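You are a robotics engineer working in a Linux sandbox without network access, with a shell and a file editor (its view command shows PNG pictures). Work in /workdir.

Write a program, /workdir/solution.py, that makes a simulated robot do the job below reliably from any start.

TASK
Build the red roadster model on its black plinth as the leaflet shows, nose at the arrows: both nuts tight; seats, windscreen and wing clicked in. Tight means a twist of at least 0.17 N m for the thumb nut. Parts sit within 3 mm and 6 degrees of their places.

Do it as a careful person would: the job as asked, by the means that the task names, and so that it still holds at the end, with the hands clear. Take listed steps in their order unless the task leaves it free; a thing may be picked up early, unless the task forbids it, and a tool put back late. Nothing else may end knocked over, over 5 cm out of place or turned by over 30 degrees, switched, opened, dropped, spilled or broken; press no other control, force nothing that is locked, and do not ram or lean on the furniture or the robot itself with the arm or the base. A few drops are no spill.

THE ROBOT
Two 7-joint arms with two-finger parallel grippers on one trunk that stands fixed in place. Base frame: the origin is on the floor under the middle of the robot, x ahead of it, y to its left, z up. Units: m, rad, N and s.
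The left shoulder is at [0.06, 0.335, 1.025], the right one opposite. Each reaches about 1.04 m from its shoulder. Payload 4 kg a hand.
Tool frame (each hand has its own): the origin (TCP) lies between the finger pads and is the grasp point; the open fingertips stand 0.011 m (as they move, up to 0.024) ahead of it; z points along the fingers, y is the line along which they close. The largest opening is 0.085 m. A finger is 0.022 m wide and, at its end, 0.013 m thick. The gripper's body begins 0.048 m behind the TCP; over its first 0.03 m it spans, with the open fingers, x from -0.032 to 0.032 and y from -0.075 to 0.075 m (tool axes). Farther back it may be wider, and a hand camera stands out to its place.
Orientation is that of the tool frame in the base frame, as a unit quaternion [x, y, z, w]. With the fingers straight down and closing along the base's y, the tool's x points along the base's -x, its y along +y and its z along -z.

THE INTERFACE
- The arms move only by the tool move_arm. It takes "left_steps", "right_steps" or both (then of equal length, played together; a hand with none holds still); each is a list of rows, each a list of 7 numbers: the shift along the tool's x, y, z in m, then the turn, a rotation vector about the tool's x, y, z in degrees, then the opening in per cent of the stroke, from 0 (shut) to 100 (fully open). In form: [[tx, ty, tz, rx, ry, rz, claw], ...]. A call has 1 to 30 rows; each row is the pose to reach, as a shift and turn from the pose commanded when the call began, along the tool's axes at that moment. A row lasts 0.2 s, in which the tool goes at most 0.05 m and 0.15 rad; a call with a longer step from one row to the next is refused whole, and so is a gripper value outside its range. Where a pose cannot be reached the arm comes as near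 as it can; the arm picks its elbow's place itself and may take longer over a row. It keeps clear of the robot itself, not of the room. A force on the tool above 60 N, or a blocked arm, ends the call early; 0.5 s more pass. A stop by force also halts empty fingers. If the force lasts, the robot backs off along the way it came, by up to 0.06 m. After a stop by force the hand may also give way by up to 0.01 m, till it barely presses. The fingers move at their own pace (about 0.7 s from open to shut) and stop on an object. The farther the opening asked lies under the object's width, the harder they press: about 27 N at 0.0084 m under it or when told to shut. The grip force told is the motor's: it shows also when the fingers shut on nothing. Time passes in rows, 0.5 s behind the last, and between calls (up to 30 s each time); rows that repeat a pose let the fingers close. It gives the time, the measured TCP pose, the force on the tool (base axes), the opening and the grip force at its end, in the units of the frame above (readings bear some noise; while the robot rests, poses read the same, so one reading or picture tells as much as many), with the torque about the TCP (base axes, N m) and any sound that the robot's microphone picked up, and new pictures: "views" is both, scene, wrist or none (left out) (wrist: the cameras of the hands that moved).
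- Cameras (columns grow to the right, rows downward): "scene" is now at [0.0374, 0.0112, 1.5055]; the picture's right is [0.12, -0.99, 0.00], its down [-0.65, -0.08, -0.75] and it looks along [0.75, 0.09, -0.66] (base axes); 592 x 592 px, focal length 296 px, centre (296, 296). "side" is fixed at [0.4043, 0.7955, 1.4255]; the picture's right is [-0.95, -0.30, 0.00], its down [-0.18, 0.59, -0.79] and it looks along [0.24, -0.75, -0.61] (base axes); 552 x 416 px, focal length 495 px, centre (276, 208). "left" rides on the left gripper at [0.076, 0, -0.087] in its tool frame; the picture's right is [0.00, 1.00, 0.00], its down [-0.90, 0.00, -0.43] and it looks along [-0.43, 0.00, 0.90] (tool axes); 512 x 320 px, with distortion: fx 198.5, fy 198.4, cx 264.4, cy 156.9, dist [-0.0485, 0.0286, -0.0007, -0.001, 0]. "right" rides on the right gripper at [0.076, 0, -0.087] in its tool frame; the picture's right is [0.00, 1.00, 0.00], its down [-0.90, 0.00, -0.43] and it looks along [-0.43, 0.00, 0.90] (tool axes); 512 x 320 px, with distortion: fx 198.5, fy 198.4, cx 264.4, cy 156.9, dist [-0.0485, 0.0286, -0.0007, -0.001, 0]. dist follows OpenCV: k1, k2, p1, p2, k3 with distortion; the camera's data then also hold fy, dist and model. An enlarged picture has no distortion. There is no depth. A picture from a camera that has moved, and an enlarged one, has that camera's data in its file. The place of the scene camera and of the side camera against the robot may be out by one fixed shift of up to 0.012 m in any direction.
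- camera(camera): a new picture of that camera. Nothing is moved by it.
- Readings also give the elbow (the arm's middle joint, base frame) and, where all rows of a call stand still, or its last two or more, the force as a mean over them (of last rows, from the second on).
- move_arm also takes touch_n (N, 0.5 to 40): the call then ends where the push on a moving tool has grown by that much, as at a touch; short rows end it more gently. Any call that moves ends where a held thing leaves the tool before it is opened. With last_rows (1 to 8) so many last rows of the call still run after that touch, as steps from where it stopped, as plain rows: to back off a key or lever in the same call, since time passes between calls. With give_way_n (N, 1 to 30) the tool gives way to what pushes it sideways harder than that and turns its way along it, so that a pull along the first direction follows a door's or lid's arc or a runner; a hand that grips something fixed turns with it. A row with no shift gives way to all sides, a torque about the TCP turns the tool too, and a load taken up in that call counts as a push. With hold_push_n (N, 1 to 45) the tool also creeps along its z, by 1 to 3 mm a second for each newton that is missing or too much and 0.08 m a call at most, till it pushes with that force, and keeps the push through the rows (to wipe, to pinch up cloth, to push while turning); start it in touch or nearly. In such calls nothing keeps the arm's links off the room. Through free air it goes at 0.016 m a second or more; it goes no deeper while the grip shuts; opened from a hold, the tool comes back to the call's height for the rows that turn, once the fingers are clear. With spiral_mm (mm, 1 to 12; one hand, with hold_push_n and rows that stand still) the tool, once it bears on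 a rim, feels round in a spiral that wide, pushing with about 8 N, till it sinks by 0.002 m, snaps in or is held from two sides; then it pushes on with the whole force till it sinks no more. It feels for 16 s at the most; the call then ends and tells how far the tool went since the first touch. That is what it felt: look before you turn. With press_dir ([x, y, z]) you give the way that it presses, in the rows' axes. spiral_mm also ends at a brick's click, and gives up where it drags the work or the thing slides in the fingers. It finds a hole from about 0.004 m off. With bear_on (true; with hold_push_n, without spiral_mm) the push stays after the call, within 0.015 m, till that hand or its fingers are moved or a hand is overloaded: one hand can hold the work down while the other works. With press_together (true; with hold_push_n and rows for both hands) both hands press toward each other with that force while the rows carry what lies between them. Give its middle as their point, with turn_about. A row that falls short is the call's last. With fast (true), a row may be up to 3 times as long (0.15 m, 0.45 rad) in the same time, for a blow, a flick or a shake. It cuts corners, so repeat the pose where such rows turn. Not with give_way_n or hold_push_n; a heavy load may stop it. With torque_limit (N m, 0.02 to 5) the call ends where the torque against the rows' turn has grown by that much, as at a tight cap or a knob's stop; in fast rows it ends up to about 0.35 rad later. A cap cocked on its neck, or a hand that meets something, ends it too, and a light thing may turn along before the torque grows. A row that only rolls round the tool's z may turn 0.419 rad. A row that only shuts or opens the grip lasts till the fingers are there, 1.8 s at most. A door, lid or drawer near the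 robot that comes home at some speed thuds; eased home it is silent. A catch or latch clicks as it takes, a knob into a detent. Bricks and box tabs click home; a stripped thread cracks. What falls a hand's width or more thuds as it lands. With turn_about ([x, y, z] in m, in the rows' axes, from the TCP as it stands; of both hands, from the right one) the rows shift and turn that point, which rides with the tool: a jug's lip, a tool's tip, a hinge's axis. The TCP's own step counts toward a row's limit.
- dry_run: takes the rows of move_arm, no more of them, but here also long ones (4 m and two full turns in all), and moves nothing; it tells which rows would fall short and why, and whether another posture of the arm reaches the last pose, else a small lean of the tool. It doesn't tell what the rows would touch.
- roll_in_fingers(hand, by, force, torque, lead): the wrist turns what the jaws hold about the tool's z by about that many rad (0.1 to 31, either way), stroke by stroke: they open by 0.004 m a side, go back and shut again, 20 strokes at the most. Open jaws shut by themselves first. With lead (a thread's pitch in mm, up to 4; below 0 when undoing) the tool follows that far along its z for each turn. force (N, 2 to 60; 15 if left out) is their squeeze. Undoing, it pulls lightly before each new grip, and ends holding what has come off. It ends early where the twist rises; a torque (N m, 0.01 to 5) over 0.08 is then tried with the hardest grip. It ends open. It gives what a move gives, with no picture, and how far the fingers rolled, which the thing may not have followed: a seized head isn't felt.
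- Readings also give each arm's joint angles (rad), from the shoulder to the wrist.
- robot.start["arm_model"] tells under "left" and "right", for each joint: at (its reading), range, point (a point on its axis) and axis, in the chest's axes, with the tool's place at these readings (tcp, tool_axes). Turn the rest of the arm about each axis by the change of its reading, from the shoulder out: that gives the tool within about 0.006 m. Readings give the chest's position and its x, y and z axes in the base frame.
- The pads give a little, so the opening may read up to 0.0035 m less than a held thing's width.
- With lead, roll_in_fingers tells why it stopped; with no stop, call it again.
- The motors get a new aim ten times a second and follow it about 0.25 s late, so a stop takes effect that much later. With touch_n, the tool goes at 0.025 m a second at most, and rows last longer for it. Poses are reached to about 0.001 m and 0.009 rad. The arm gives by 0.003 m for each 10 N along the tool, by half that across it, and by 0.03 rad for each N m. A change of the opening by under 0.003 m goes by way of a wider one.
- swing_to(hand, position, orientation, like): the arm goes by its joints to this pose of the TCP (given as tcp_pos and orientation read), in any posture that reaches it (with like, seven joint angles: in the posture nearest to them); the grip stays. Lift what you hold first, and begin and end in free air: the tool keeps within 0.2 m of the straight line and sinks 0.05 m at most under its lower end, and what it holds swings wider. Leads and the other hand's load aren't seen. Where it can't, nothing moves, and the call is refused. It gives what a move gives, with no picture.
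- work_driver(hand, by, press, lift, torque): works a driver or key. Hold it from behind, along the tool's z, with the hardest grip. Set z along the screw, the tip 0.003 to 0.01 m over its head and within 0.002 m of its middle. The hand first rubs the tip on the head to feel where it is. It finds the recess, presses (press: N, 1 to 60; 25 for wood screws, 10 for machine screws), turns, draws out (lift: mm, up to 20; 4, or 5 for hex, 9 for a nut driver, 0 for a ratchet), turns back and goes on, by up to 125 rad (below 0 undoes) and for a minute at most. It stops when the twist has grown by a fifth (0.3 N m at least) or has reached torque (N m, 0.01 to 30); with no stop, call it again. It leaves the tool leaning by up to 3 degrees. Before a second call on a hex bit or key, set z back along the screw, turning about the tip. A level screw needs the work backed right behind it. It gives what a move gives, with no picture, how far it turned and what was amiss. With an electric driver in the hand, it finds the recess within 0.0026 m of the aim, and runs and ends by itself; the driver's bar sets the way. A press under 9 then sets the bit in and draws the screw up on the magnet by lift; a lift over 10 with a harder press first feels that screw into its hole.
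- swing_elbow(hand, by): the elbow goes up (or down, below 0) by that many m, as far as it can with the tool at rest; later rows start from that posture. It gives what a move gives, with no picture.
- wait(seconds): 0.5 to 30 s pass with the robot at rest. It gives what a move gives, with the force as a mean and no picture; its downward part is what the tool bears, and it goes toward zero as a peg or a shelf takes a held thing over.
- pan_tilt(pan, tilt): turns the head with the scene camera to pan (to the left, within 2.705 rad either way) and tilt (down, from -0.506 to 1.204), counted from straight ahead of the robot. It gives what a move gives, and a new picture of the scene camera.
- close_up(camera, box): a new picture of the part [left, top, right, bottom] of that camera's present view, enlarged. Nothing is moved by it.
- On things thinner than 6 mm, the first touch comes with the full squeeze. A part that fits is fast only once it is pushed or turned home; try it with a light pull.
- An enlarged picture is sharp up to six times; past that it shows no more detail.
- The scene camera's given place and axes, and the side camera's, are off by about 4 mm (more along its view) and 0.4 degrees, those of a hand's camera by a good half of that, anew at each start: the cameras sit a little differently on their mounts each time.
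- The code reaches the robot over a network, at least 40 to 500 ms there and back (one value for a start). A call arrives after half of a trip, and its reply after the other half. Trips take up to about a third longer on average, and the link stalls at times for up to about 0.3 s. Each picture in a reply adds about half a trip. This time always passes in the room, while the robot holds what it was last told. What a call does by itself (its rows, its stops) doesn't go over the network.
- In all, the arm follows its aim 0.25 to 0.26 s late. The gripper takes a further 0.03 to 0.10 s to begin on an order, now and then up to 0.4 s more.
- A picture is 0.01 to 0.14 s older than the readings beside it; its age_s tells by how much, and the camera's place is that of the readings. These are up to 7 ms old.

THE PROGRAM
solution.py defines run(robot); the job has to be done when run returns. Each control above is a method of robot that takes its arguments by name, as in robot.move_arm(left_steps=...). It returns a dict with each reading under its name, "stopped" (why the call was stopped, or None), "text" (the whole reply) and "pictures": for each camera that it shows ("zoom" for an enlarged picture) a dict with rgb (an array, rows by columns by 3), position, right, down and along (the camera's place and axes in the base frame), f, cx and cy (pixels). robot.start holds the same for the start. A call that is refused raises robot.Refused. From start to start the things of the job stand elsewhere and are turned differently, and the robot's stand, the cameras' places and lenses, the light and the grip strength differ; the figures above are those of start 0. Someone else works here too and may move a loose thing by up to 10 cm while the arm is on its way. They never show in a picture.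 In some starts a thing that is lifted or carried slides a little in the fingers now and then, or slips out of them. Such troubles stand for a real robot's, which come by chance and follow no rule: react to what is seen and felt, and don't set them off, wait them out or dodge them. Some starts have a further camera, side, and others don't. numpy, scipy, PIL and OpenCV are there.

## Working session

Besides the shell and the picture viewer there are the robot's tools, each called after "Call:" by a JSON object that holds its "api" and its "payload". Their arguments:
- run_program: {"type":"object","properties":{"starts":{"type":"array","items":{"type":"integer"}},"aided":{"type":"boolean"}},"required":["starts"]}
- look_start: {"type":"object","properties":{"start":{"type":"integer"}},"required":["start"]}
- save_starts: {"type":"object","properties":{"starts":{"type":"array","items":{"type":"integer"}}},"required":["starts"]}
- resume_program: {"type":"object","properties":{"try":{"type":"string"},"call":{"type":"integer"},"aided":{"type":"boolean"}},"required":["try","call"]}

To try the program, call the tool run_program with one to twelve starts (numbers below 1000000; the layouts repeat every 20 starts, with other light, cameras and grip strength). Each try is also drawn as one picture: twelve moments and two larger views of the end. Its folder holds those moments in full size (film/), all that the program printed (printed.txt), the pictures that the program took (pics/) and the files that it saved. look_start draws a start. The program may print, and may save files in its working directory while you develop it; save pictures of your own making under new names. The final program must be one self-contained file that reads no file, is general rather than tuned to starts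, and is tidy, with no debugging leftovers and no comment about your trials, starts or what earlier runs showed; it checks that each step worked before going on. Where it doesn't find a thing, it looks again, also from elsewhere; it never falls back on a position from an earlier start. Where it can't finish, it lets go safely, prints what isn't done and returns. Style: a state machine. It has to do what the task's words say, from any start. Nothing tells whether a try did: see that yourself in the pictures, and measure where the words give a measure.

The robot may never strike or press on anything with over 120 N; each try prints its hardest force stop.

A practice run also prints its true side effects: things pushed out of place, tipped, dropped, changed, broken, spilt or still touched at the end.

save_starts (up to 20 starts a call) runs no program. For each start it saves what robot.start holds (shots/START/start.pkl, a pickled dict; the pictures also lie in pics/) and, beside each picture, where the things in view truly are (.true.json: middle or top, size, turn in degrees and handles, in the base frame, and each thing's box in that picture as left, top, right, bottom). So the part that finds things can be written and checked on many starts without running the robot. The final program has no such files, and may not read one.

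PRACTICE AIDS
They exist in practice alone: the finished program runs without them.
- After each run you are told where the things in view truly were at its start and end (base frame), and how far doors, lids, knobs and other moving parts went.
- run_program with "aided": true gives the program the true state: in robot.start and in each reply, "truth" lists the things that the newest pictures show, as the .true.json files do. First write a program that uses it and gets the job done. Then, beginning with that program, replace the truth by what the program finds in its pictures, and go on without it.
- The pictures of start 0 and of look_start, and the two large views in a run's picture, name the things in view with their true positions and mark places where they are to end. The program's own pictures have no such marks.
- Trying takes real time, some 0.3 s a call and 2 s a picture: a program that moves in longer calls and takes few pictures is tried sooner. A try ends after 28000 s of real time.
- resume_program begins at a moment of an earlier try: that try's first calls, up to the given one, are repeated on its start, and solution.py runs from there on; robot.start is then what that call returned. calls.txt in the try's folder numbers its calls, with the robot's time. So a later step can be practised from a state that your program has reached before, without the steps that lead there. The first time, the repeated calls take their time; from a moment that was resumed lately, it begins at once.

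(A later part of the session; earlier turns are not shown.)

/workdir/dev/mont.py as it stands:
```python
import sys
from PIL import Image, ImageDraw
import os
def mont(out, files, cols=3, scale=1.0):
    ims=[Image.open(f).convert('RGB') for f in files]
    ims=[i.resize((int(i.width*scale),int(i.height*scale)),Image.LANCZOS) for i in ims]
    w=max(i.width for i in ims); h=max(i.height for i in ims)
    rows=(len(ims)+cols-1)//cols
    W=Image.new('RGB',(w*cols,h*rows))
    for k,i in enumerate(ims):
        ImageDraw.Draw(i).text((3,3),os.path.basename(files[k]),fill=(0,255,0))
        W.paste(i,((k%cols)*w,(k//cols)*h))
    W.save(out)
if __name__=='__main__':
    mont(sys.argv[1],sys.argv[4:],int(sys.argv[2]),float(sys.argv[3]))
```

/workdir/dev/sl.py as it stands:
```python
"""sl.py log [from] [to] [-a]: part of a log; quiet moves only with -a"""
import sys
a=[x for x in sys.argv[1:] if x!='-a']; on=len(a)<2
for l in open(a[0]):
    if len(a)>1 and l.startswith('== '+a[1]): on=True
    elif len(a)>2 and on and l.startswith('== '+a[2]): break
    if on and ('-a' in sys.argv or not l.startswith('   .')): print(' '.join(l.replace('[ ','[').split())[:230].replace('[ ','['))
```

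```bash
cd /workdir; python3 dev/sl.py runs/015_start3/log.txt
```

```text
> survey #0 0s 1s real
f001_plinth_survey plinth 0.87/524 moved [0.18 -5.57 -4.55 0. 0. 0.59]
f002_plinth_survey plinth 0.87/956 moved [-0.25 8.3 4.93 0. 0. -0.54]
stock: missing [] changed []
plinth [596.54 40.32 759.56 0. 0. 90.04] [array([-2.14, 0.53, 1.14, -0.06, -0.07, 0.08]), array([0.15, 0.75, 0.7 , 0.19, -0.18, -0.05])]
== floor pan -> APPROACH 196s real
grasp left cost 1.27 (49, 0, 7) play 10.0 cant 0 lean [-5. -0. 0.] [-5. -0. 0.]
> approach #54 0s 196s real
f003_floor_pan_approach floor pan 0.72/756 moved [0.65 0.14 -0.39 -0.02 0.08 -0.04]
f004_floor_pan_approach floor pan 0.51/730 moved [0.69 2.03 -0.61 -0.73 0.11 -0.04]
> pick #59 0s 221s real
#61 l touch_n=6 [742.8 89.9 777.1] F [0.5 -0.4 -0.3] M [0.04, 0.03, 0.0] open 54.4
#63 l touch_n=20 [742.9 90.2 802.8] F [-0.8 0.3 -1.8] M [0.07, 0.01, -0.01] open 43.9
> bring #63 128s 233s real
f005_floor_pan_bring floor pan 0.63/1718 moved [-0.98 0.35 -0.4 0.09 -0.27 -0.2 ]
f006_floor_pan_bring floor pan 0.67/1722 moved [0.29 -0.03 -0.16 0.15 0.04 0.06]
car moved [-0.18 -0.25 -0.05] vs target [0.61 0.5 81.39 -0.16 0.04 0.51] off 2.0 low []
> insert #75 0s 258s real
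#77 l touch_n=5 [597. 89.8 862.4] F [0.6 -0.3 -1.5] M [0.1, 0.01, -0.01] open 43.9
#78 l touch_n=5 [597.3 89.6 819.3] F [0. 0.1 -2.2] M [0.06, 0.02, -0.02] open 43.9 gap [-0.46 -0.27 23.67 -0.1 -0.21 -0.06]
#79 l touch_n=5 [597.7 89.3 795.4] F [-0.9 0.4 2.6] M [0.04, 0.07, -0.03] open 43.9 gap [-0.88 -0.56 -0.01 -0.02 0.04 -0.15]
#80 l hold_push_n=8 [597.7 89.2 795.4] F [-3.3 1.1 5.6] M [0.1, 0.16, 0.01] open 43.9 gap [-0.98 -0.56 -0.01 -0.02 0.04 -0.15]
#81 l [597.8 89.2 795.4] F [-2. 0.4 4.7] M [0.05, 0.1, -0.02] open 43.9 gap [-0.98 -0.66 -0.01 -0.02 0.04 -0.15]
> release #81 162s 286s real
f007_floor_pan_release floor pan 0.69/1685 moved [0.34 0.21 -0.21 0.08 -0.07 -0.11]
f008_floor_pan_release floor pan 0.69/1691 moved [0.2 -0.07 -0.05 0.06 0.03 0.03]
car moved [-0.12 0.1 -0.1 ] vs target [-0.97 -0.74 0.23 -0.04 0. -0. ] off 1.2 low []
#88 l touch_n=8 [597. 92.6 827.4] F [-0.3 0.5 0.2] M [0.0, 0.0, 0.01] open 49.3
> check #90 174s 308s real
f009_floor_pan_check floor pan 0.74/2049 moved [0.14 0.19 -0.18 0.12 -0.18 -0.05]
f010_floor_pan_check floor pan 0.75/2047 moved [-0.01 -0.04 0.07 0.04 0.09 0.03]
car moved [-0.15 0.05 0.04] vs target [-0.63 -0.61 0.08 0.12 -0.09 0.01] off 1.0 low []
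== dashboard -> APPROACH 319s real
grasp right cost 0.98 (0, -25, 28) play 10.0 cant 0 lean [0. -10. 0.] [0. -10. 0.]
> approach #98 0s 319s real
f011_dashboard_approach dashboard 0.92/270 moved [0.28 -0.4 0.19 0.01 -0.07 0.08]
f012_dashboard_approach dashboard 0.71/266 moved [0.26 7.36 0.2 -0.01 -0.05 0.07]
> pick #102 0s 328s real
#104 r touch_n=6 [754. -171.7 802.3] F [-0.3 -0.4 -0.9] M [-0.02, -0.01, -0.01] open 24.1
#106 r touch_n=20 [753.9 -172.4 828. ] F [-0.3 0.1 -0.7] M [0.01, 0.04, 0.0] open 14.2
> bring #106 197s 337s real
f013_dashboard_bring dashboard 0.80/522 moved [-1.37 -0.49 0.49 -0.29 0.25 -0.37]
f014_dashboard_bring dashboard 0.84/514 moved [-0.06 -0.26 0.04 0.09 -0.14 -0.03]
car moved [-0.11 -0.13 -0.09] vs target [-0.49 0.27 35.61 0.16 -0.05 0.37] off 0.9 low []
> insert #114 0s 357s real
#116 r touch_n=5 [619.4 66.4 835.5] F [1.2 0. 0.5] M [0.0, -0.04, -0.05] open 14.2 gap [0.33 -0.4 11.11 0.16 -0.09 -0.09]
#117 r touch_n=5 [618.9 66.7 824.6] F [0.8 -0.2 3.3] M [-0.08, 0.0, 0.04] open 14.2 gap [0.48 -0.21 0.08 -0.18 0.03 0.01]
#118 r hold_push_n=8 [619.2 66.8 824.5] F [-1.1 -1.3 9.4] M [-0.09, 0.16, 0.04] open 14.2 gap [0.69 -0.29 0.07 0.05 -0.08 0.03]
#119 r [619.1 66.9 824.6] F [0.6 -1.4 5.1] M [-0.07, 0.02, 0.03] open 14.2 gap [0.68 -0.41 0.08 -0.18 0.03 0.01]
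> release #119 223s 375s real
f015_dashboard_release dashboard 0.81/462 moved [-0.16 0.01 0.16 -0.01 -0.25 0.11]
f016_dashboard_release dashboard 0.84/459 moved [0.01 -0.29 -0. -0.04 -0.11 -0.03]
car moved [0.25 -0.05 -0.04] vs target [0.19 -0.33 0. 0. -0.07 -0.06] off 0.4 low []
#125 r touch_n=8 [612.1 65.7 856. ] F [-0.3 0.3 -0.4] M [-0.01, 0.01, -0.02] open 19.8
> check #127 233s 396s real
f017_dashboard_check dashboard 0.85/573 moved [0.16 0.7 -0.01 0.15 0.56 -0.02]
f018_dashboard_check dashboard 0.87/575 moved [0.08 -0.21 0.04 -0.02 -0.08 0. ]
car moved [0.09 0.1 0.01] vs target [0.14 0.04 -0.09 0.12 0.43 -0.11] off 0.5 low []
== rear deck -> APPROACH 403s real
grasp left cost 0.33 (8, 0, 5) play 10.0 cant 0 lean [-0. 0. 0.] [0. -0. 0.]
> approach #131 0s 403s real
f019_rear_deck_approach rear deck 0.85/389 moved [0.06 0.06 -0.05 -0.11 -0.01 0.09]
f020_rear_deck_approach rear deck 0.56/372 moved [0.08 1.99 -0.22 -0.2 0.02 0.02]
> pick #135 0s 415s real
#137 l touch_n=6 [655.7 297.7 773.2] F [0.2 0.5 0. ] M [-0.02, -0.03, -0.02] open 66.2
#139 l touch_n=20 [655.8 298.1 799.7] F [0.6 -0.3 -1.8] M [0.03, 0.01, 0.01] open 55.9
> bring #139 258s 424s real
f021_rear_deck_bring rear deck 0.79/728 moved [0.58 0.37 0.55 -0.26 0.09 0.03]
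f022_rear_deck_bring rear deck 0.86/731 moved [0. -0.09 -0.26 -0.07 -0.09 0.18]
car moved [0.43 0.08 0.06] vs target [-0.12 1.34 56.02 -0.03 0.12 0.29] off 1.6 low []
> insert #149 0s 446s real
#151 l touch_n=5 [597.4 -44.6 858.4] F [0.1 -0.8 -1.6] M [0.04, 0.03, 0.0] open 55.9
#152 l touch_n=5 [597.6 -44.8 816.4] F [-0.8 0.2 1.6] M [-0.06, 0.01, -0.02] open 55.9 gap [0.17 -0.14 0.42 -0.03 0.12 -0.2 ]
#153 l touch_n=5 [597.6 -44.9 816.3] F [-2.1 0.5 5.1] M [0.01, 0.1, 0.01] open 55.9 gap [0.07 -0.14 0.32 -0.03 0.12 -0.2 ]
#154 l hold_push_n=8 [597.9 -45.1 816.3] F [-0.9 0.9 7. ] M [0.07, 0.07, -0.02] open 55.9 gap [-0.13 -0.44 0.32 -0.03 0.12 -0.2 ]
#155 l [597.8 -45.1 816.4] F [0.1 1.3 3.9] M [0.09, 0.06, 0.0] open 55.9 gap [-0.13 -0.34 0.42 -0.03 0.12 -0.2 ]
> release #155 289s 471s real
f023_rear_deck_release rear deck 0.78/687 moved [0.16 0.09 -0.47 0.08 -0.25 0.13]
f024_rear_deck_release rear deck 0.85/685 moved [0.21 0.07 -0.37 -0.04 0.01 0.1 ]
car moved [-0.73 -0.16 0.19] vs target [0.5 0.02 0.05 -0.12 -0.15 -0.34] off 0.8 low ['dashboard 0.36/422']
#163 l touch_n=8 [597.5 -44.9 848.6] F [0. -0.1 0. ] M [-0.06, 0.03, -0.01] open 61.6
> check #165 302s 508s real
f025_rear_deck_check rear deck 0.83/858 moved [-0.38 0.19 0.42 0.01 0.03 -0.04]
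f026_rear_deck_check rear deck 0.86/856 moved [0.43 0.07 -0.48 -0. -0.05 -0.02]
car moved [-0.06 0.16 0.06] vs target [0.64 0.15 -0.06 -0.18 -0.19 -0.37] off 1.0 low []
== windscreen -> APPROACH 517s real
grasp right cost 1.19 (-7.25, 0, 13) play 5.5 cant -5 lean [34. 0. -0.] [37. -0. 0.]
> approach #169 0s 517s real
f027_windscreen_approach windscreen 0.86/532 moved [-0.13 -0.91 0.45 2.5 0.15 -0.05]
f028_windscreen_approach windscreen 0.29/499 moved [-1.46 -0.27 1.22 -0.5 -0.83 -0.11]
windscreen: it lies otherwise than planned
> recover #176 0s 536s real
== windscreen -> APPROACH 538s real
grasp right cost 2.18 (-7.25, 0, 13) play 5.5 cant -10 lean [32. 0. -0.] [37. -0. 0.]
> approach #176 0s 538s real
f029_windscreen_approach windscreen 0.88/478 moved [0.07 0.19 -0.41 0.34 -0.09 -0.09]
f030_windscreen_approach windscreen 0.29/499 moved [-1.43 0.75 0.96 1.66 -1.05 -0.01]
> pick #182 0s 555s real
#184 r touch_n=6 [732.9 -260.4 789.9] F [-0.2 -0.4 -0.7] M [0.02, 0.01, 0.0] open 9.4
#185 r [732.9 -257.8 791.2] F [-0.4 2.7 0.7] M [0.09, 0.02, -0.01] open 1.8
#186 r touch_n=20 [732.7 -259. 815.3] F [0.2 0.6 0. ] M [0.03, 0.01, 0.01] open 1.8
> bring #186 343s 565s real
f031_windscreen_bring windscreen 0.76/472 moved [0.01 -0.93 -0.06 0.42 -0.39 0.21]
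f032_windscreen_bring windscreen 0.78/507 moved [0.01 -0.12 0.17 0.19 0.3 -0.31]
car moved [0.5 0.05 -0.14] vs target [-0.65 -0.11 28.09 0.45 0.02 -0.46] off 1.1 low []
> insert #194 0s 589s real
#196 r touch_n=5 [597. 45.6 857.4] F [-0.8 -0.2 -1.1] M [-0.02, -0.01, 0.02] open 1.8 gap [0.75 -0.17 13.29 0.2 0.02 -0.06]
#197 r touch_n=4 [597.8 45.1 844.9] F [-1. -1.1 0.5] M [-0.03, 0.03, 0.04] open 1.8 gap [0.19 -0.88 0.74 0.3 0.13 -0.03] heard: snap stopped in row 15 (right hand): TOUCH
#198 r touch_n=4 [597.7 45. 844.9] F [0.1 0. 0.4] M [0.01, 0.08, 0.02] open 1.8 gap [0.09 -0.85 0.74 0.2 0.13 -0.06] stopped in row 5 (right hand): TOUCH
#199 r hold_push_n=8 [598.2 45.5 844.8] F [-2.2 -2.1 7.4] M [-0.02, 0.22, 0.04] open 1.8 gap [0.71 -1.25 0.73 0.27 -0.09 0.08]
#200 r [597.9 44.7 844.7] F [-1. -0.1 5.7] M [0.05, 0.13, 0.0] open 1.8 gap [0.05 -1.1 0.73 0.05 -0.34 0.01]
SEAT windscreen 0.7299026727175715
> click #200 371s 616s real
> release #200 371s 616s real
f033_windscreen_release windscreen 0.80/437 moved [-0.64 -0.19 -0.11 -0.03 -0.06 0.33]
f034_windscreen_release windscreen 0.81/437 moved [0.16 -0.26 -0.16 -0.03 0.01 0.01]
car moved [0.51 -0.11 0.03] vs target [0.1 0.17 -0.21 0.27 0.1 -0.23] off 0.4 low []
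#206 r touch_n=8 [597.3 22.8 868.4] F [1.2 0.3 0.3] M [-0.02, -0.01, 0.02] open 7.8
> check #208 383s 643s real
f035_windscreen_check windscreen 0.73/475 moved [0.42 0.82 -1.98 0.51 0.48 -0.31]
f036_windscreen_check windscreen 0.73/474 moved [-0.05 -0.11 0.16 0.42 0.01 0.3 ]
car moved [-0.17 0.08 0.06] vs target [0.11 0.61 -2.19 1.18 0.23 -0.42] off 3.2 low []
windscreen: it isn't in its seat
> recover #212 0s 651s real
== windscreen -> APPROACH 652s real
grasp right cost 0.98 (-7.25, 0, 13) play 5.5 cant 3 lean [40. 1. -0.] [37. 0. -0.]
> approach #212 0s 652s real
f037_windscreen_approach windscreen 0.88/531 moved [0.59 0.02 2.24 -1.07 -1.22 0.63]
f038_windscreen_approach windscreen 0.40/501 moved [1.1 0.6 -0.49 -1.6 1.23 0.5 ]
> pick #219 0s 670s real
#221 r touch_n=6 [597. 46.5 845.9] F [-0.4 -0.2 -0.2] M [0.0, 0.0, 0.01] open 7.1
#223 r touch_n=20 [597.1 46.3 871.1] F [-0.4 0.1 1.3] M [-0.01, -0.04, 0.01] open 1.7 gap [1.15 0.7 25.75 0.15 -1.62 0.3 ] heard: pop
> bring #223 412s 682s real
f039_windscreen_bring windscreen 0.74/496 moved [0.5 -1.26 0.63 0.3 -0.02 0.54]
f040_windscreen_bring windscreen 0.77/510 moved [-0.11 -0.23 -0.08 0.07 0.16 -0.1 ]
car moved [0.23 0.19 0.02] vs target [-0.36 -0.43 26.43 0.49 -0.12 -0.37] off 0.9 low []
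> insert #231 0s 702s real
#233 r touch_n=5 [596.9 46.2 857.9] F [-0.4 -0.1 0.1] M [-0.01, -0.03, -0.01] open 1.7 gap [0.85 -0.63 12.34 -0.01 -0.12 0.07]
#234 r touch_n=4 [596.6 45.1 845.6] F [0.1 -0.6 0.4] M [0.02, 0.05, 0.01] open 1.7 gap [-0.25 -0.25 0.04 0.13 -0.12 -0. ] heard: snap stopped in row 17 (right hand): TOUCH
#235 r touch_n=4 [596.5 45.2 845.6] F [-0.1 -0.9 0.1] M [0.0, 0.03, -0.01] open 1.7 gap [-0.15 -0.15 0.04 0.13 -0.12 -0. ] stopped in row 6 (right hand): TOUCH
#236 r hold_push_n=8 [596.9 45.5 845.4] F [-1.6 -3. 9.1] M [-0.04, 0.25, 0.02] open 1.7 gap [0.21 -0.48 -0.12 0.24 -0.23 0.03]
#237 r [596.6 44.8 845.5] F [-1. 0. 4.4] M [0.05, 0.11, 0.01] open 1.7 gap [-0.46 -0.3 -0. -0.01 -0.26 0.07]
SEAT windscreen -0.0029939400914145153
> click #237 437s 734s real
> release #237 437s 734s real
f041_windscreen_release windscreen 0.82/437 moved [-0.05 -0.05 -0.03 0.16 -0. 0.25]
f042_windscreen_release windscreen 0.83/438 moved [0.18 -0.24 -0.05 -0.03 0.02 0.02]
car moved [0.29 -0.14 -0.03] vs target [0.08 0.2 -0.19 0.22 0.04 -0.06] off 0.3 low []
#243 r touch_n=8 [597.5 23.4 870.9] F [-0.3 -0.3 -0.4] M [-0.01, -0.02, 0.0] open 8.0
> check #245 448s 765s real
f043_windscreen_check windscreen 0.80/473 moved [1.51 1.18 -1.07 -0.4 2. 0.4 ]
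f044_windscreen_check windscreen 0.81/473 moved [0.09 -0.97 0.06 0.03 0.04 -0.01]
car moved [0.09 0.06 0.1 ] vs target [1.06 0.11 -1.56 -0.27 1.8 0.11] off 2.2 low []
== wing -> APPROACH 774s real
grasp right cost 0.12 (0, 0, -11) play 10.0 cant 0 lean [-0. 0. 0.] [0. -0. 0.]
> approach #249 0s 774s real
f045_wing_approach wing 0.91/448 moved [0.31 0.14 -0.53 0.01 -0.73 -0.02]
> pick #256 0s 794s real
#258 r touch_n=6 [732. -314. 791.3] F [-0.8 -0.4 -0.3] M [0.02, 0.0, 0.0] open 31.5
#260 r touch_n=20 [732.3 -314.1 816.3] F [0. 0. -0.3] M [-0.02, -0.01, -0.01] open 22.1
> bring #260 475s 807s real
f046_wing_bring wing 0.81/460 moved [-0.09 -0.57 0.47 -0.79 -0.93 -0.2 ]
f047_wing_bring wing 0.87/457 moved [-0.09 -0.24 0.08 0.03 -0.01 -0.01]
car moved [-0.67 -0.06 0.04] vs target [0.2 0.65 30.01 0.98 0.48 0.22] off 1.3 low []
> insert #266 0s 829s real
#268 r touch_n=5 [597.6 -86. 863.6] F [-0.5 0.5 -0.6] M [0.01, -0.01, 0.0] open 22.1 gap [0.32 -0.77 15.02 0.06 0.02 -0.25]
#269 r touch_n=4 [596.5 -86.5 847.7] F [0.3 -0.1 0.3] M [0.06, 0.03, 0.01] open 22.1 gap [-0.13 0.33 -0.88 0.06 -0.1 -0.25] heard: snap stopped in row 20 (right hand): TOUCH
#270 r touch_n=4 [596.6 -86.3 847.9] F [-0.1 -0.5 0.6] M [0.09, 0.01, -0.03] open 22.1 gap [0.04 0.24 -0.68 0.06 0.02 0.21] stopped in row 5 (right hand): TOUCH
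#271 r hold_push_n=8 [596.8 -86.5 847.5] F [-0.4 -1. 7.4] M [0.12, 0.12, 0.09] open 22.1 gap [-0.1 -0.01 -1.08 -0.17 -0.21 0.33]
#272 r [596.7 -86.5 847.6] F [-0.4 -0.3 4. ] M [0.12, 0.03, 0.0] open 22.1 gap [-0.1 0.08 -0.98 -0.17 -0.21 0.21]
SEAT wing -0.9753806829143059
> click #272 503s 864s real
> release #272 503s 864s real
f048_wing_release wing 0.79/424 moved [0.08 -0.19 0.17 -0.23 -0.1 0.01]
f049_wing_release wing 0.86/425 moved [-0.03 0.11 0.13 -0.07 -0.03 0. ]
car moved [0.04 -0.27 0.02] vs target [0.17 0.05 0.12 -0.1 0.09 0.01] off 0.2 low []
#278 r touch_n=8 [595.8 -86.6 879.4] F [0.4 -0.8 0.7] M [-0.02, -0.03, -0.03] open 27.8
> check #280 514s 893s real
f050_wing_check wing 0.87/537 moved [0.07 0.65 0.15 0.04 0.09 0.01]
f051_wing_check wing 0.88/537 moved [-0.01 -0.51 0.14 0.18 0.04 -0.09]
car moved [0.14 0.13 0.13] vs target [0.04 0.01 0.15 0.04 0.14 -0.05] off 0.2 low []
== roll hoop -> APPROACH 900s real
grasp left cost 0.12 (0, 23.5, -14) play 10.0 cant 0 lean [-0. -0. 0.] [-0. 0. 0.]
> approach #284 0s 900s real
f052_roll_hoop_approach roll hoop 0.59/267 moved [0.39 0.46 -0.01 -0.26 0. -0.56]
> pick #290 0s 917s real
#292 l touch_n=6 [721.9 291.1 793.8] F [0. -0.2 0.1] M [0.0, -0.02, -0.02] open 14.8
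#294 l touch_n=20 [722.3 291.8 819.8] F [0.1 0.8 0.1] M [0.0, 0.01, -0.01] open 4.6
> bring #294 539s 929s real
f053_roll_hoop_bring roll hoop 0.78/338 moved [-0.04 -0.5 -0.91 0.23 0.55 -0.4 ]
f054_roll_hoop_bring roll hoop 0.78/340 moved [-0.18 0.01 0.16 -0.04 -0.03 -0.05]
car moved [-0.13 0.12 -0.18] vs target [1.54 0.82 29.47 -0.63 0.13 -0.1 ] off 1.8 low []
> insert #298 0s 949s real
#300 l touch_n=5 [574.4 -6.4 863. ] F [0.4 -1. -0.4] M [0.02, 0.0, 0.03] open 4.6 gap [-0.03 -0.7 14.64 -0.06 0.13 0.01]
#301 l touch_n=4 [574.3 -6.8 847.2] F [-0.9 0.5 0.1] M [0.03, -0.04, 0.03] open 4.6 gap [-0.44 -0.61 -1.16 -0.06 0.13 0.01] stopped in row 20 (left hand): TOUCH
#302 l touch_n=4 [574.3 -6. 847.3] F [0.4 -0.3 0.2] M [-0.03, -0.04, 0.03] open 4.6 gap [0.38 -0.61 -1.06 -0.06 0.01 0.01] stopped in row 6 (left hand): TOUCH
#303 l hold_push_n=8 [574.1 -6.5 846.9] F [0.1 0.1 6.8] M [-0.02, -0.11, 0.01] open 4.6 gap [-0.19 -0.49 -1.27 -0.52 0.13 -0.11]
#304 l [574.1 -6.5 846.9] F [-0.4 -1.2 5.7] M [-0.03, -0.13, -0.02] open 4.6 gap [-0.19 -0.47 -1.32 -0.41 0.13 -0.11]
SEAT roll hoop -1.32037268404099
> release #304 565s 984s real
f055_roll_hoop_release roll hoop 0.81/233 moved [0.69 -0.32 0.55 0.28 -0.22 -0.02]
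f056_roll_hoop_release roll hoop 0.81/233 moved [-0.27 0.19 0.2 -0.1 -0.12 -0.07]
car moved [0.01 -0.03 -0.02] vs target [0.25 -0.4 -0.3 -0.32 -0.28 0.22] off 0.8 low []
#308 l touch_n=8 [573.4 -6. 878.7] F [-0.1 -0.1 -0.9] M [0.04, 0.01, 0.02] open 10.1
> check #310 575s 1004s real
f057_roll_hoop_check roll hoop 0.82/281 moved [-0.12 0.12 0.13 0.84 0.17 0.05]
f058_roll_hoop_check roll hoop 0.82/281 moved [-0.25 0.09 0.13 0.07 -0.97 -0.09]
car moved [0.01 0.03 -0.06] vs target [-0.11 -0.42 -0.04 0.53 -1.09 0.15] off 0.7 low []
> inspect #312 0s 1009s real
Not done: front wheel set, rear wheel set, centre console, left seat, right seat, bonnet, front nut, rear nut, left flank, right flank
```

View /workdir/runs/015_start3/film.png

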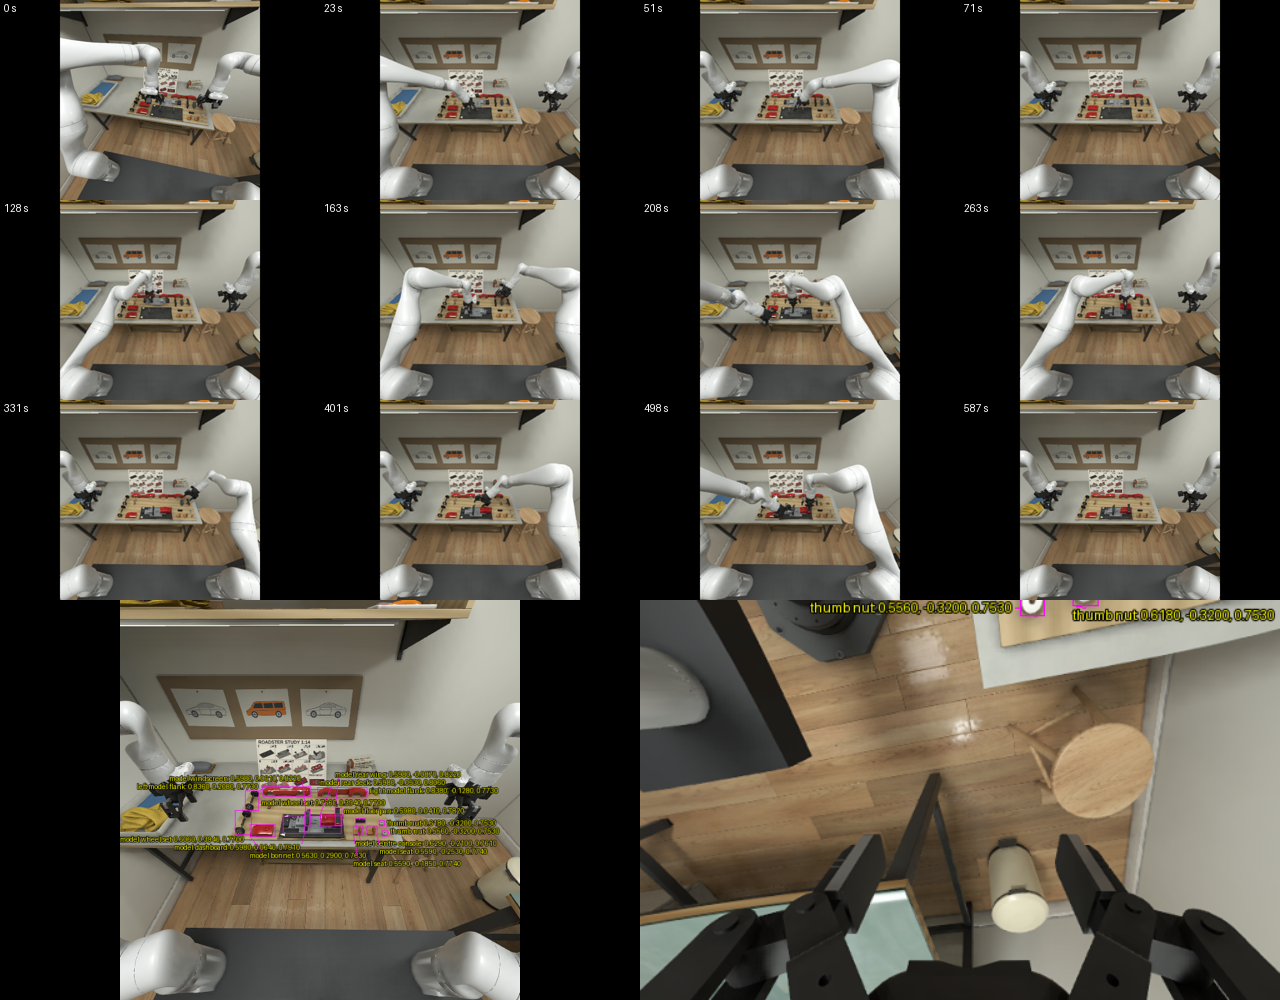

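```bash
cd /workdir/runs/015_start3; python3 - <<'E'
import cv2,glob
for f in sorted(glob.glob('f03[356]*jpg')+glob.glob('f043*jpg')): print(f,cv2.imread(f).shape)
E
python3 /workdir/dev/mont.py /tmp/m.png 2 1.6 f035_windscreen_check_0.jpg f035_windscreen_check_1.jpg f033_windscreen_release_0.jpg f033_windscreen_release_1.jpg; cat /workdir/src/c_vision.py
```

```text
f033_windscreen_release_0.jpg (620, 517, 3)
f033_windscreen_release_1.jpg (625, 519, 3)
f035_windscreen_check_0.jpg (618, 513, 3)
f035_windscreen_check_1.jpg (620, 515, 3)
f036_windscreen_check_0.jpg (618, 513, 3)
f036_windscreen_check_1.jpg (620, 515, 3)
f043_windscreen_check_0.jpg (616, 513, 3)
f043_windscreen_check_1.jpg (623, 514, 3)


# ---------------------------------------------------------------------------------------------
# Pictures
# ---------------------------------------------------------------------------------------------

def camera_pose(picture):
    """The pose that the robot gives for a picture's camera: x right, y down, z ahead."""
    u, _, vt = np.linalg.svd(np.stack([picture[k] for k in ("right", "down", "along")], axis=1))
    return frame(u @ vt, 1000 * np.asarray(picture["position"], float))


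def sample(image, uv):
    flat = uv.reshape(-1, 2).astype(np.float32)
    padded = np.vstack([flat, np.zeros((-len(flat) % 1000, 2), np.float32)]).reshape(-1, 1000, 2)
    values = cv2.remap(image, padded, None, cv2.INTER_LINEAR, borderMode=cv2.BORDER_CONSTANT)
    return values.reshape(padded.size // 2, -1)[:len(flat)].reshape(*uv.shape[:-1], -1)


def stitch(tiles):
    """One picture from overlapping close-ups of the same view, evened out in brightness."""
    if len(tiles) == 1:
        return tiles[0]
    f, size = max(tile["f"] for tile in tiles), np.array(tiles[0]["rgb"].shape[1::-1])
    centres = np.array([(tile["cx"], tile["cy"]) for tile in tiles])
    scales = np.array([[f / tile["f"]] for tile in tiles])
    centre = (centres * scales).max(axis=0)
    whole = tuple(np.ceil(centre + ((size - centres) * scales).max(axis=0)).astype(int))
    ramps = [np.minimum(np.arange(n), np.arange(n)[::-1]).clip(0.01, 12) for n in size]
    feather = np.outer(ramps[1], ramps[0]).astype(np.float32)
    total, weights = np.zeros((*whole[::-1], 3), np.float32), np.zeros(whole[::-1], np.float32)
    for tile, own, scale in zip(tiles, centres, scales):
        warp = np.c_[scale * np.eye(2), centre - 0.5 - scale * (own - 0.5)]
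        rgb = cv2.warpAffine(tile["rgb"].astype(np.float32), warp, whole, flags=cv2.INTER_CUBIC,
                             borderMode=cv2.BORDER_REPLICATE)
        weight = cv2.warpAffine(feather, warp, whole)
        both = (weight > 1) & (weights > 1)
        if both.any():
            rgb *= (total[both] / weights[both, None]).mean() / max(rgb[both].mean(), 1)
        total += rgb * weight[..., None]
        weights += weight
    gaps = weights < 1e-3
    rgb = total / np.maximum(weights, 1e-3)[..., None]
    nearest = distance_transform_edt(gaps, return_distances=False, return_indices=True)
    return {**tiles[0], "rgb": rgb[tuple(nearest)].clip(0), "f": f, "cx": centre[0], "cy": centre[1]}


class Slack:
    """Small unknown steps along and about three axes, each expected within its spread."""

    def __init__(self, *spread):
        self.spread, self.x = np.maximum(spread, 0.001), np.zeros(6)


class Loose:
    """A pose known but for some slack; its joints are (slack, the frame that it counts in)."""

    def __init__(self, start, *joints):
        self.start, self.joints = start, list(joints)

    @property
    def pose(self):
        pose = self.start
        for slack, pivot in self.joints:
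            pose = pivot @ step(slack.x) @ inverse(pivot) @ pose
        return pose

    def rates(self, points, gradients, slacks):
        """How fast points that ride along climb their gradients with each of some slacks."""
        rates = np.zeros((len(points), len(slacks), 6))
        for slack, pivot in self.joints:
            if slack in slacks:
                moments = np.radians(np.cross(points - pivot[:3, 3], gradients))
                rates[:, slacks.index(slack)] = np.c_[gradients @ pivot[:3, :3],
                                                      moments @ pivot[:3, :3]]
        return rates.reshape(len(points), -1)


class Body(Loose):
    """A shape to be fitted; a fit tells how many edge points show, and the share that are met."""

    def __init__(self, shape, start, *joints):
        super().__init__(start, *joints)
        self.shape, self.count, self.score = shape, 0, 0.0

    @property
    def worth(self):
        """The score, marked down where few edge points show."""
        return self.score * self.count / (self.count + 10)


class View(Loose):
    """An enlarged picture. Its screens are the (shape, pose) that may hide what is looked for."""

    def __init__(self, picture, mount):
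        given = camera_pose(picture)
        super().__init__(given, (mount, given))
        self.rgb, self.screens, self.maps, self.colours = picture["rgb"], [], {}, None
        self.f, self.centre = picture["f"], np.array([picture["cx"], picture["cy"]]) - 0.5
        self.limits = np.array(self.rgb.shape[1::-1]) - 1
        tones = cv2.GaussianBlur(np.log(self.rgb.astype(np.float32) + 25), (0, 0), 0.9)
        light = tones.mean(axis=2, keepdims=True)
        tones = light + 2 * (tones - light)
        self.slopes = [cv2.Sobel(tones, -1, dx, 1 - dx, scale=0.125) for dx in (1, 0)]
        self.grain = float(np.median(np.linalg.norm(self.slopes[0], axis=2)))

    def pixels(self, local):
        """Where points given in the camera's frame show."""
        return local[..., :2] / np.maximum(local[..., 2:], 1.0) * self.f + self.centre

    def project(self, points):
        return self.pixels(carry(inverse(self.pose), points))

    def on_level(self, uv, height):
        """The points at a given height that show at some pixels."""
        uv, pose = np.asarray(uv, float), self.pose
        rays = np.concatenate([(uv - self.centre) / self.f, np.ones_like(uv[..., :1])], axis=-1)
        rays, eye = rays @ pose[:3, :3].T, pose[:3, 3]
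        return eye + rays * (height - eye[2]) / np.minimum(rays[..., 2:], -1e-6)

    def shows(self, uv, margin=3):
        return np.all((uv >= margin) & (uv <= self.limits - margin), axis=-1)

    def edges(self, shape, pose, most=10000):
        """The edge points in this picture of a shape at a pose, thinned out to so many."""
        corners = self.project(carry(pose, shape.bounds))
        if np.any(corners.max(0) < 0) or np.any(corners.min(0) > self.limits):
            return shape.no_edges
        edges = shape.edges_seen(pose, self.pose[:3, 3], self.screens, most)
        return edges.pick(self.shows(self.project(carry(pose, edges.points))))

    def trace(self, edges, pose):
        """The pixels of edge points, the directions across them, and how those go with a shift."""
        camera = self.pose
        to_camera = inverse(camera) @ pose
        local = carry(to_camera, edges.points)
        uv = self.pixels(local)
        along = unit(self.pixels(carry(to_camera, edges.points + 0.1 * edges.tangent)) - uv)
        across = along[:, ::-1] * [1, -1]
        gradients = np.c_[across, -(across * local[:, :2]).sum(1) / local[:, 2]]
        return uv, across, self.f / local[:, 2:] * gradients @ camera[:3, :3].T

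    def strength(self, uv, across):
        """How strongly the picture changes across a direction, and not along it."""
        dx, dy = self.slopes if uv is None else (sample(slope, uv) for slope in self.slopes)
        nx, ny = across[..., :1], across[..., 1:]
        return np.maximum(np.linalg.norm(dx * nx + dy * ny, axis=-1)
                          - np.linalg.norm(dx * ny - dy * nx, axis=-1), 0)

    def clarity(self, strength):
        """An edge's strength as a figure from 0 to 1."""
        return strength ** 2 / (strength ** 2 + (0.035 + 1.5 * self.grain) ** 2)

    def edges_near(self, uv, across, reach):
        """For each point, the offsets (px) and clarities of the best edges on a line across."""
        offsets = np.arange(-np.ceil(reach) - 1, np.ceil(reach) + 1.1, 0.5)
        line = uv[:, None] + offsets[:, None] * across[:, None]
        aside = 1.5 * across[:, None, ::-1] * [1, -1]
        level = np.mean([self.strength(line + k * aside, across[:, None]) for k in (-1, 1)], axis=0)
        before, here, after = level[:, :-4], level[:, 2:-2], level[:, 4:]
        peak = (here >= level[:, 1:-3]) & (here > level[:, 3:-1])
        finer = np.clip(0.5 * (after - before) / np.maximum(2 * here - before - after, 1e-9), -1, 1)
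        best = np.argsort(-np.where(peak, here, 0), axis=1)[:, :5]
        return (np.take_along_axis(offsets[2:-2] + finer, best, 1),
                np.take_along_axis(np.where(peak, self.clarity(here), 0), best, 1))

    def edge_maps(self, slack):
        """For each of eight directions, the clearest edge within `slack` px of each pixel."""
        if "sharp" not in self.maps:
            ways = circle((0, 0, 0), 1, n=16)[:8, :2].astype(np.float32)
            self.maps["sharp"] = [(255 * self.clarity(self.strength(None, way))).astype(np.uint8)
                                  for way in ways]
        if slack not in self.maps:
            disc = cv2.getStructuringElement(cv2.MORPH_ELLIPSE, (2 * slack + 1,) * 2)
            self.maps[slack] = np.stack([cv2.GaussianBlur(cv2.dilate(sharp, disc), (0, 0), slack / 2)
                                         for sharp in self.maps["sharp"]])
        return self.maps[slack]

    def cells(self, poses, points):
        """The rows and columns at which some points of a thing show in each of many poses."""
        poses = (inverse(self.pose) @ poses).astype(np.float32)
        local = points.astype(np.float32) @ poses[:, :3, :3].swapaxes(1, 2) + poses[:, None, :3, 3]
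        uv = np.rint(self.pixels(local)).clip(0, self.limits).astype(int)
        return uv[..., 1], uv[..., 0]

    def rate(self, edges, pose, poses, slack):
        """How well edges seen at one pose are met, within `slack` mm, at each of many near it."""
        _, across, gradients = self.trace(edges, pose)
        ways = np.rint(np.arctan2(across[:, 1], across[:, 0]) / np.pi * 8).astype(int) % 8
        scale = np.median(np.linalg.norm(gradients, axis=1))
        maps = self.edge_maps(int(np.clip(round(0.7 * slack * scale), 1, 8)))
        return maps[(ways, *self.cells(poses, edges.points))] @ edges.weight / 255


def align(bodies, views, slacks, reach):
    """Sets the slacks so that the bodies' edges lie on those within `reach` mm in the views."""
    spread = np.concatenate([slack.spread for slack in slacks])
    for wide in (reach, max(reach / 2.5, 0.8), 0.8):
        rows = []
        for (number, body), view in itertools.product(enumerate(bodies), views):
            pose = body.pose
            edges = view.edges(body.shape, pose)
            if len(edges.index) < 3:
                continue
            points = carry(pose, edges.points)
            uv, across, gradients = view.trace(edges, pose)
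            scale = np.linalg.norm(gradients, axis=1)
            rates = body.rates(points, gradients, slacks) - view.rates(points, gradients, slacks)
            rows.append((*view.edges_near(uv, across, max(wide * np.median(scale), 3)), rates,
                         scale[:, None], edges.weight, np.full(len(uv), number)))
        if not rows:
            return
        offsets, clarity, rates, scale, weight, owner = map(np.concatenate, zip(*rows))
        x = np.concatenate([slack.x for slack in slacks])
        noise, misses = np.hypot(0.15 * scale, 0.5), offsets
        for blur in np.geomspace(wide / 1.6, wide / 5, 8):
            belief = clarity * np.exp(-0.5 * (misses / np.hypot(blur * scale, 0.5)) ** 2)
            belief *= 0.1 * weight[:, None] / noise ** 2 / (belief.sum(1, keepdims=True) + 0.15)
            change = np.linalg.solve((rates.T * belief.sum(1)) @ rates + np.diag(spread ** -2.0),
                                     rates.T @ (belief * offsets).sum(1) - x / spread ** 2)
            misses = offsets - (rates @ change)[:, None]
        for slack, six in zip(slacks, (x + change).reshape(-1, 6)):
            slack.x = six
    met = (clarity * np.exp(-0.5 * (misses / (2 * noise)) ** 2)).max(axis=1)
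    for number, body in enumerate(bodies):
        own = owner == number
        body.count, body.score = int(own.sum()), met[own] @ weight[own] / max(weight[own].sum(), 1)


def fit_near(shape, views, pose, spread, pivot, reach=2.0):
    """Fits a shape close to a given pose; `spread` counts in the frame `pivot`."""
    slack = Slack(*spread)
    body = Body(shape, pose, (slack, pivot))
    align([body], views, [slack], reach)
    return body


def fit_around(shape, views, pose, spread, pivot, leeway):
    """Like fit_near, but first tries all steps up to `leeway`, in mm and degrees."""
    best = fit_near(shape, views, pose, spread, pivot)
    lever = np.linalg.norm(carry(inverse(pivot) @ pose, shape.skin), axis=1).mean()
    spans = np.array(leeway, float) * np.repeat([1, np.radians(lever)], 3)
    slack = max(1.2, (np.prod(2 * spans[spans > 0]) / 12000) ** (1 / np.count_nonzero(spans)))
    steps = np.array(list(itertools.product(*(
        np.linspace(-limit, limit, 2 * int(np.ceil(span / slack)) + 1)
        for limit, span in zip(leeway, spans)))))
    moves = np.tile(np.eye(4), (len(steps), 1, 1))
    moves[:, :3, :3] = Rotation.from_rotvec(steps[:, 3:], degrees=True).as_matrix()
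    moves[:, :3, 3] = steps[:, :3]
    poses, ratings = pivot @ moves @ inverse(pivot) @ pose, np.zeros(len(moves))
    for view in views:
        edges = view.edges(shape, pose, 250)
        if len(edges.index) >= 10:
            ratings += view.rate(edges, pose, poses, slack)
    for start in distinct(poses, ratings, shape, 3, 2.5):
        fit = fit_near(shape, views, start, spread, start @ inverse(pose) @ pivot, max(2.0, slack))
        if fit.worth > 1.04 * best.worth:
            best = fit
    return best


def distinct(poses, ratings, shape, count, distance):
    """The best rated poses that lie some distance from each other."""
    marks = shape.centre + np.vstack([np.diag(shape.size), -np.diag(shape.size)]) / 2
    order = np.argsort(-ratings)[:2000]
    places = marks @ poses[order, :3, :3].swapaxes(1, 2) + poses[order, None, :3, 3]
    chosen = []
    while len(order) and len(chosen) < count:
        chosen.append(poses[order[0]])
        far = np.linalg.norm(places - places[0], axis=2).max(axis=1) > distance
        order, places = order[far], places[far]
    return chosen
```

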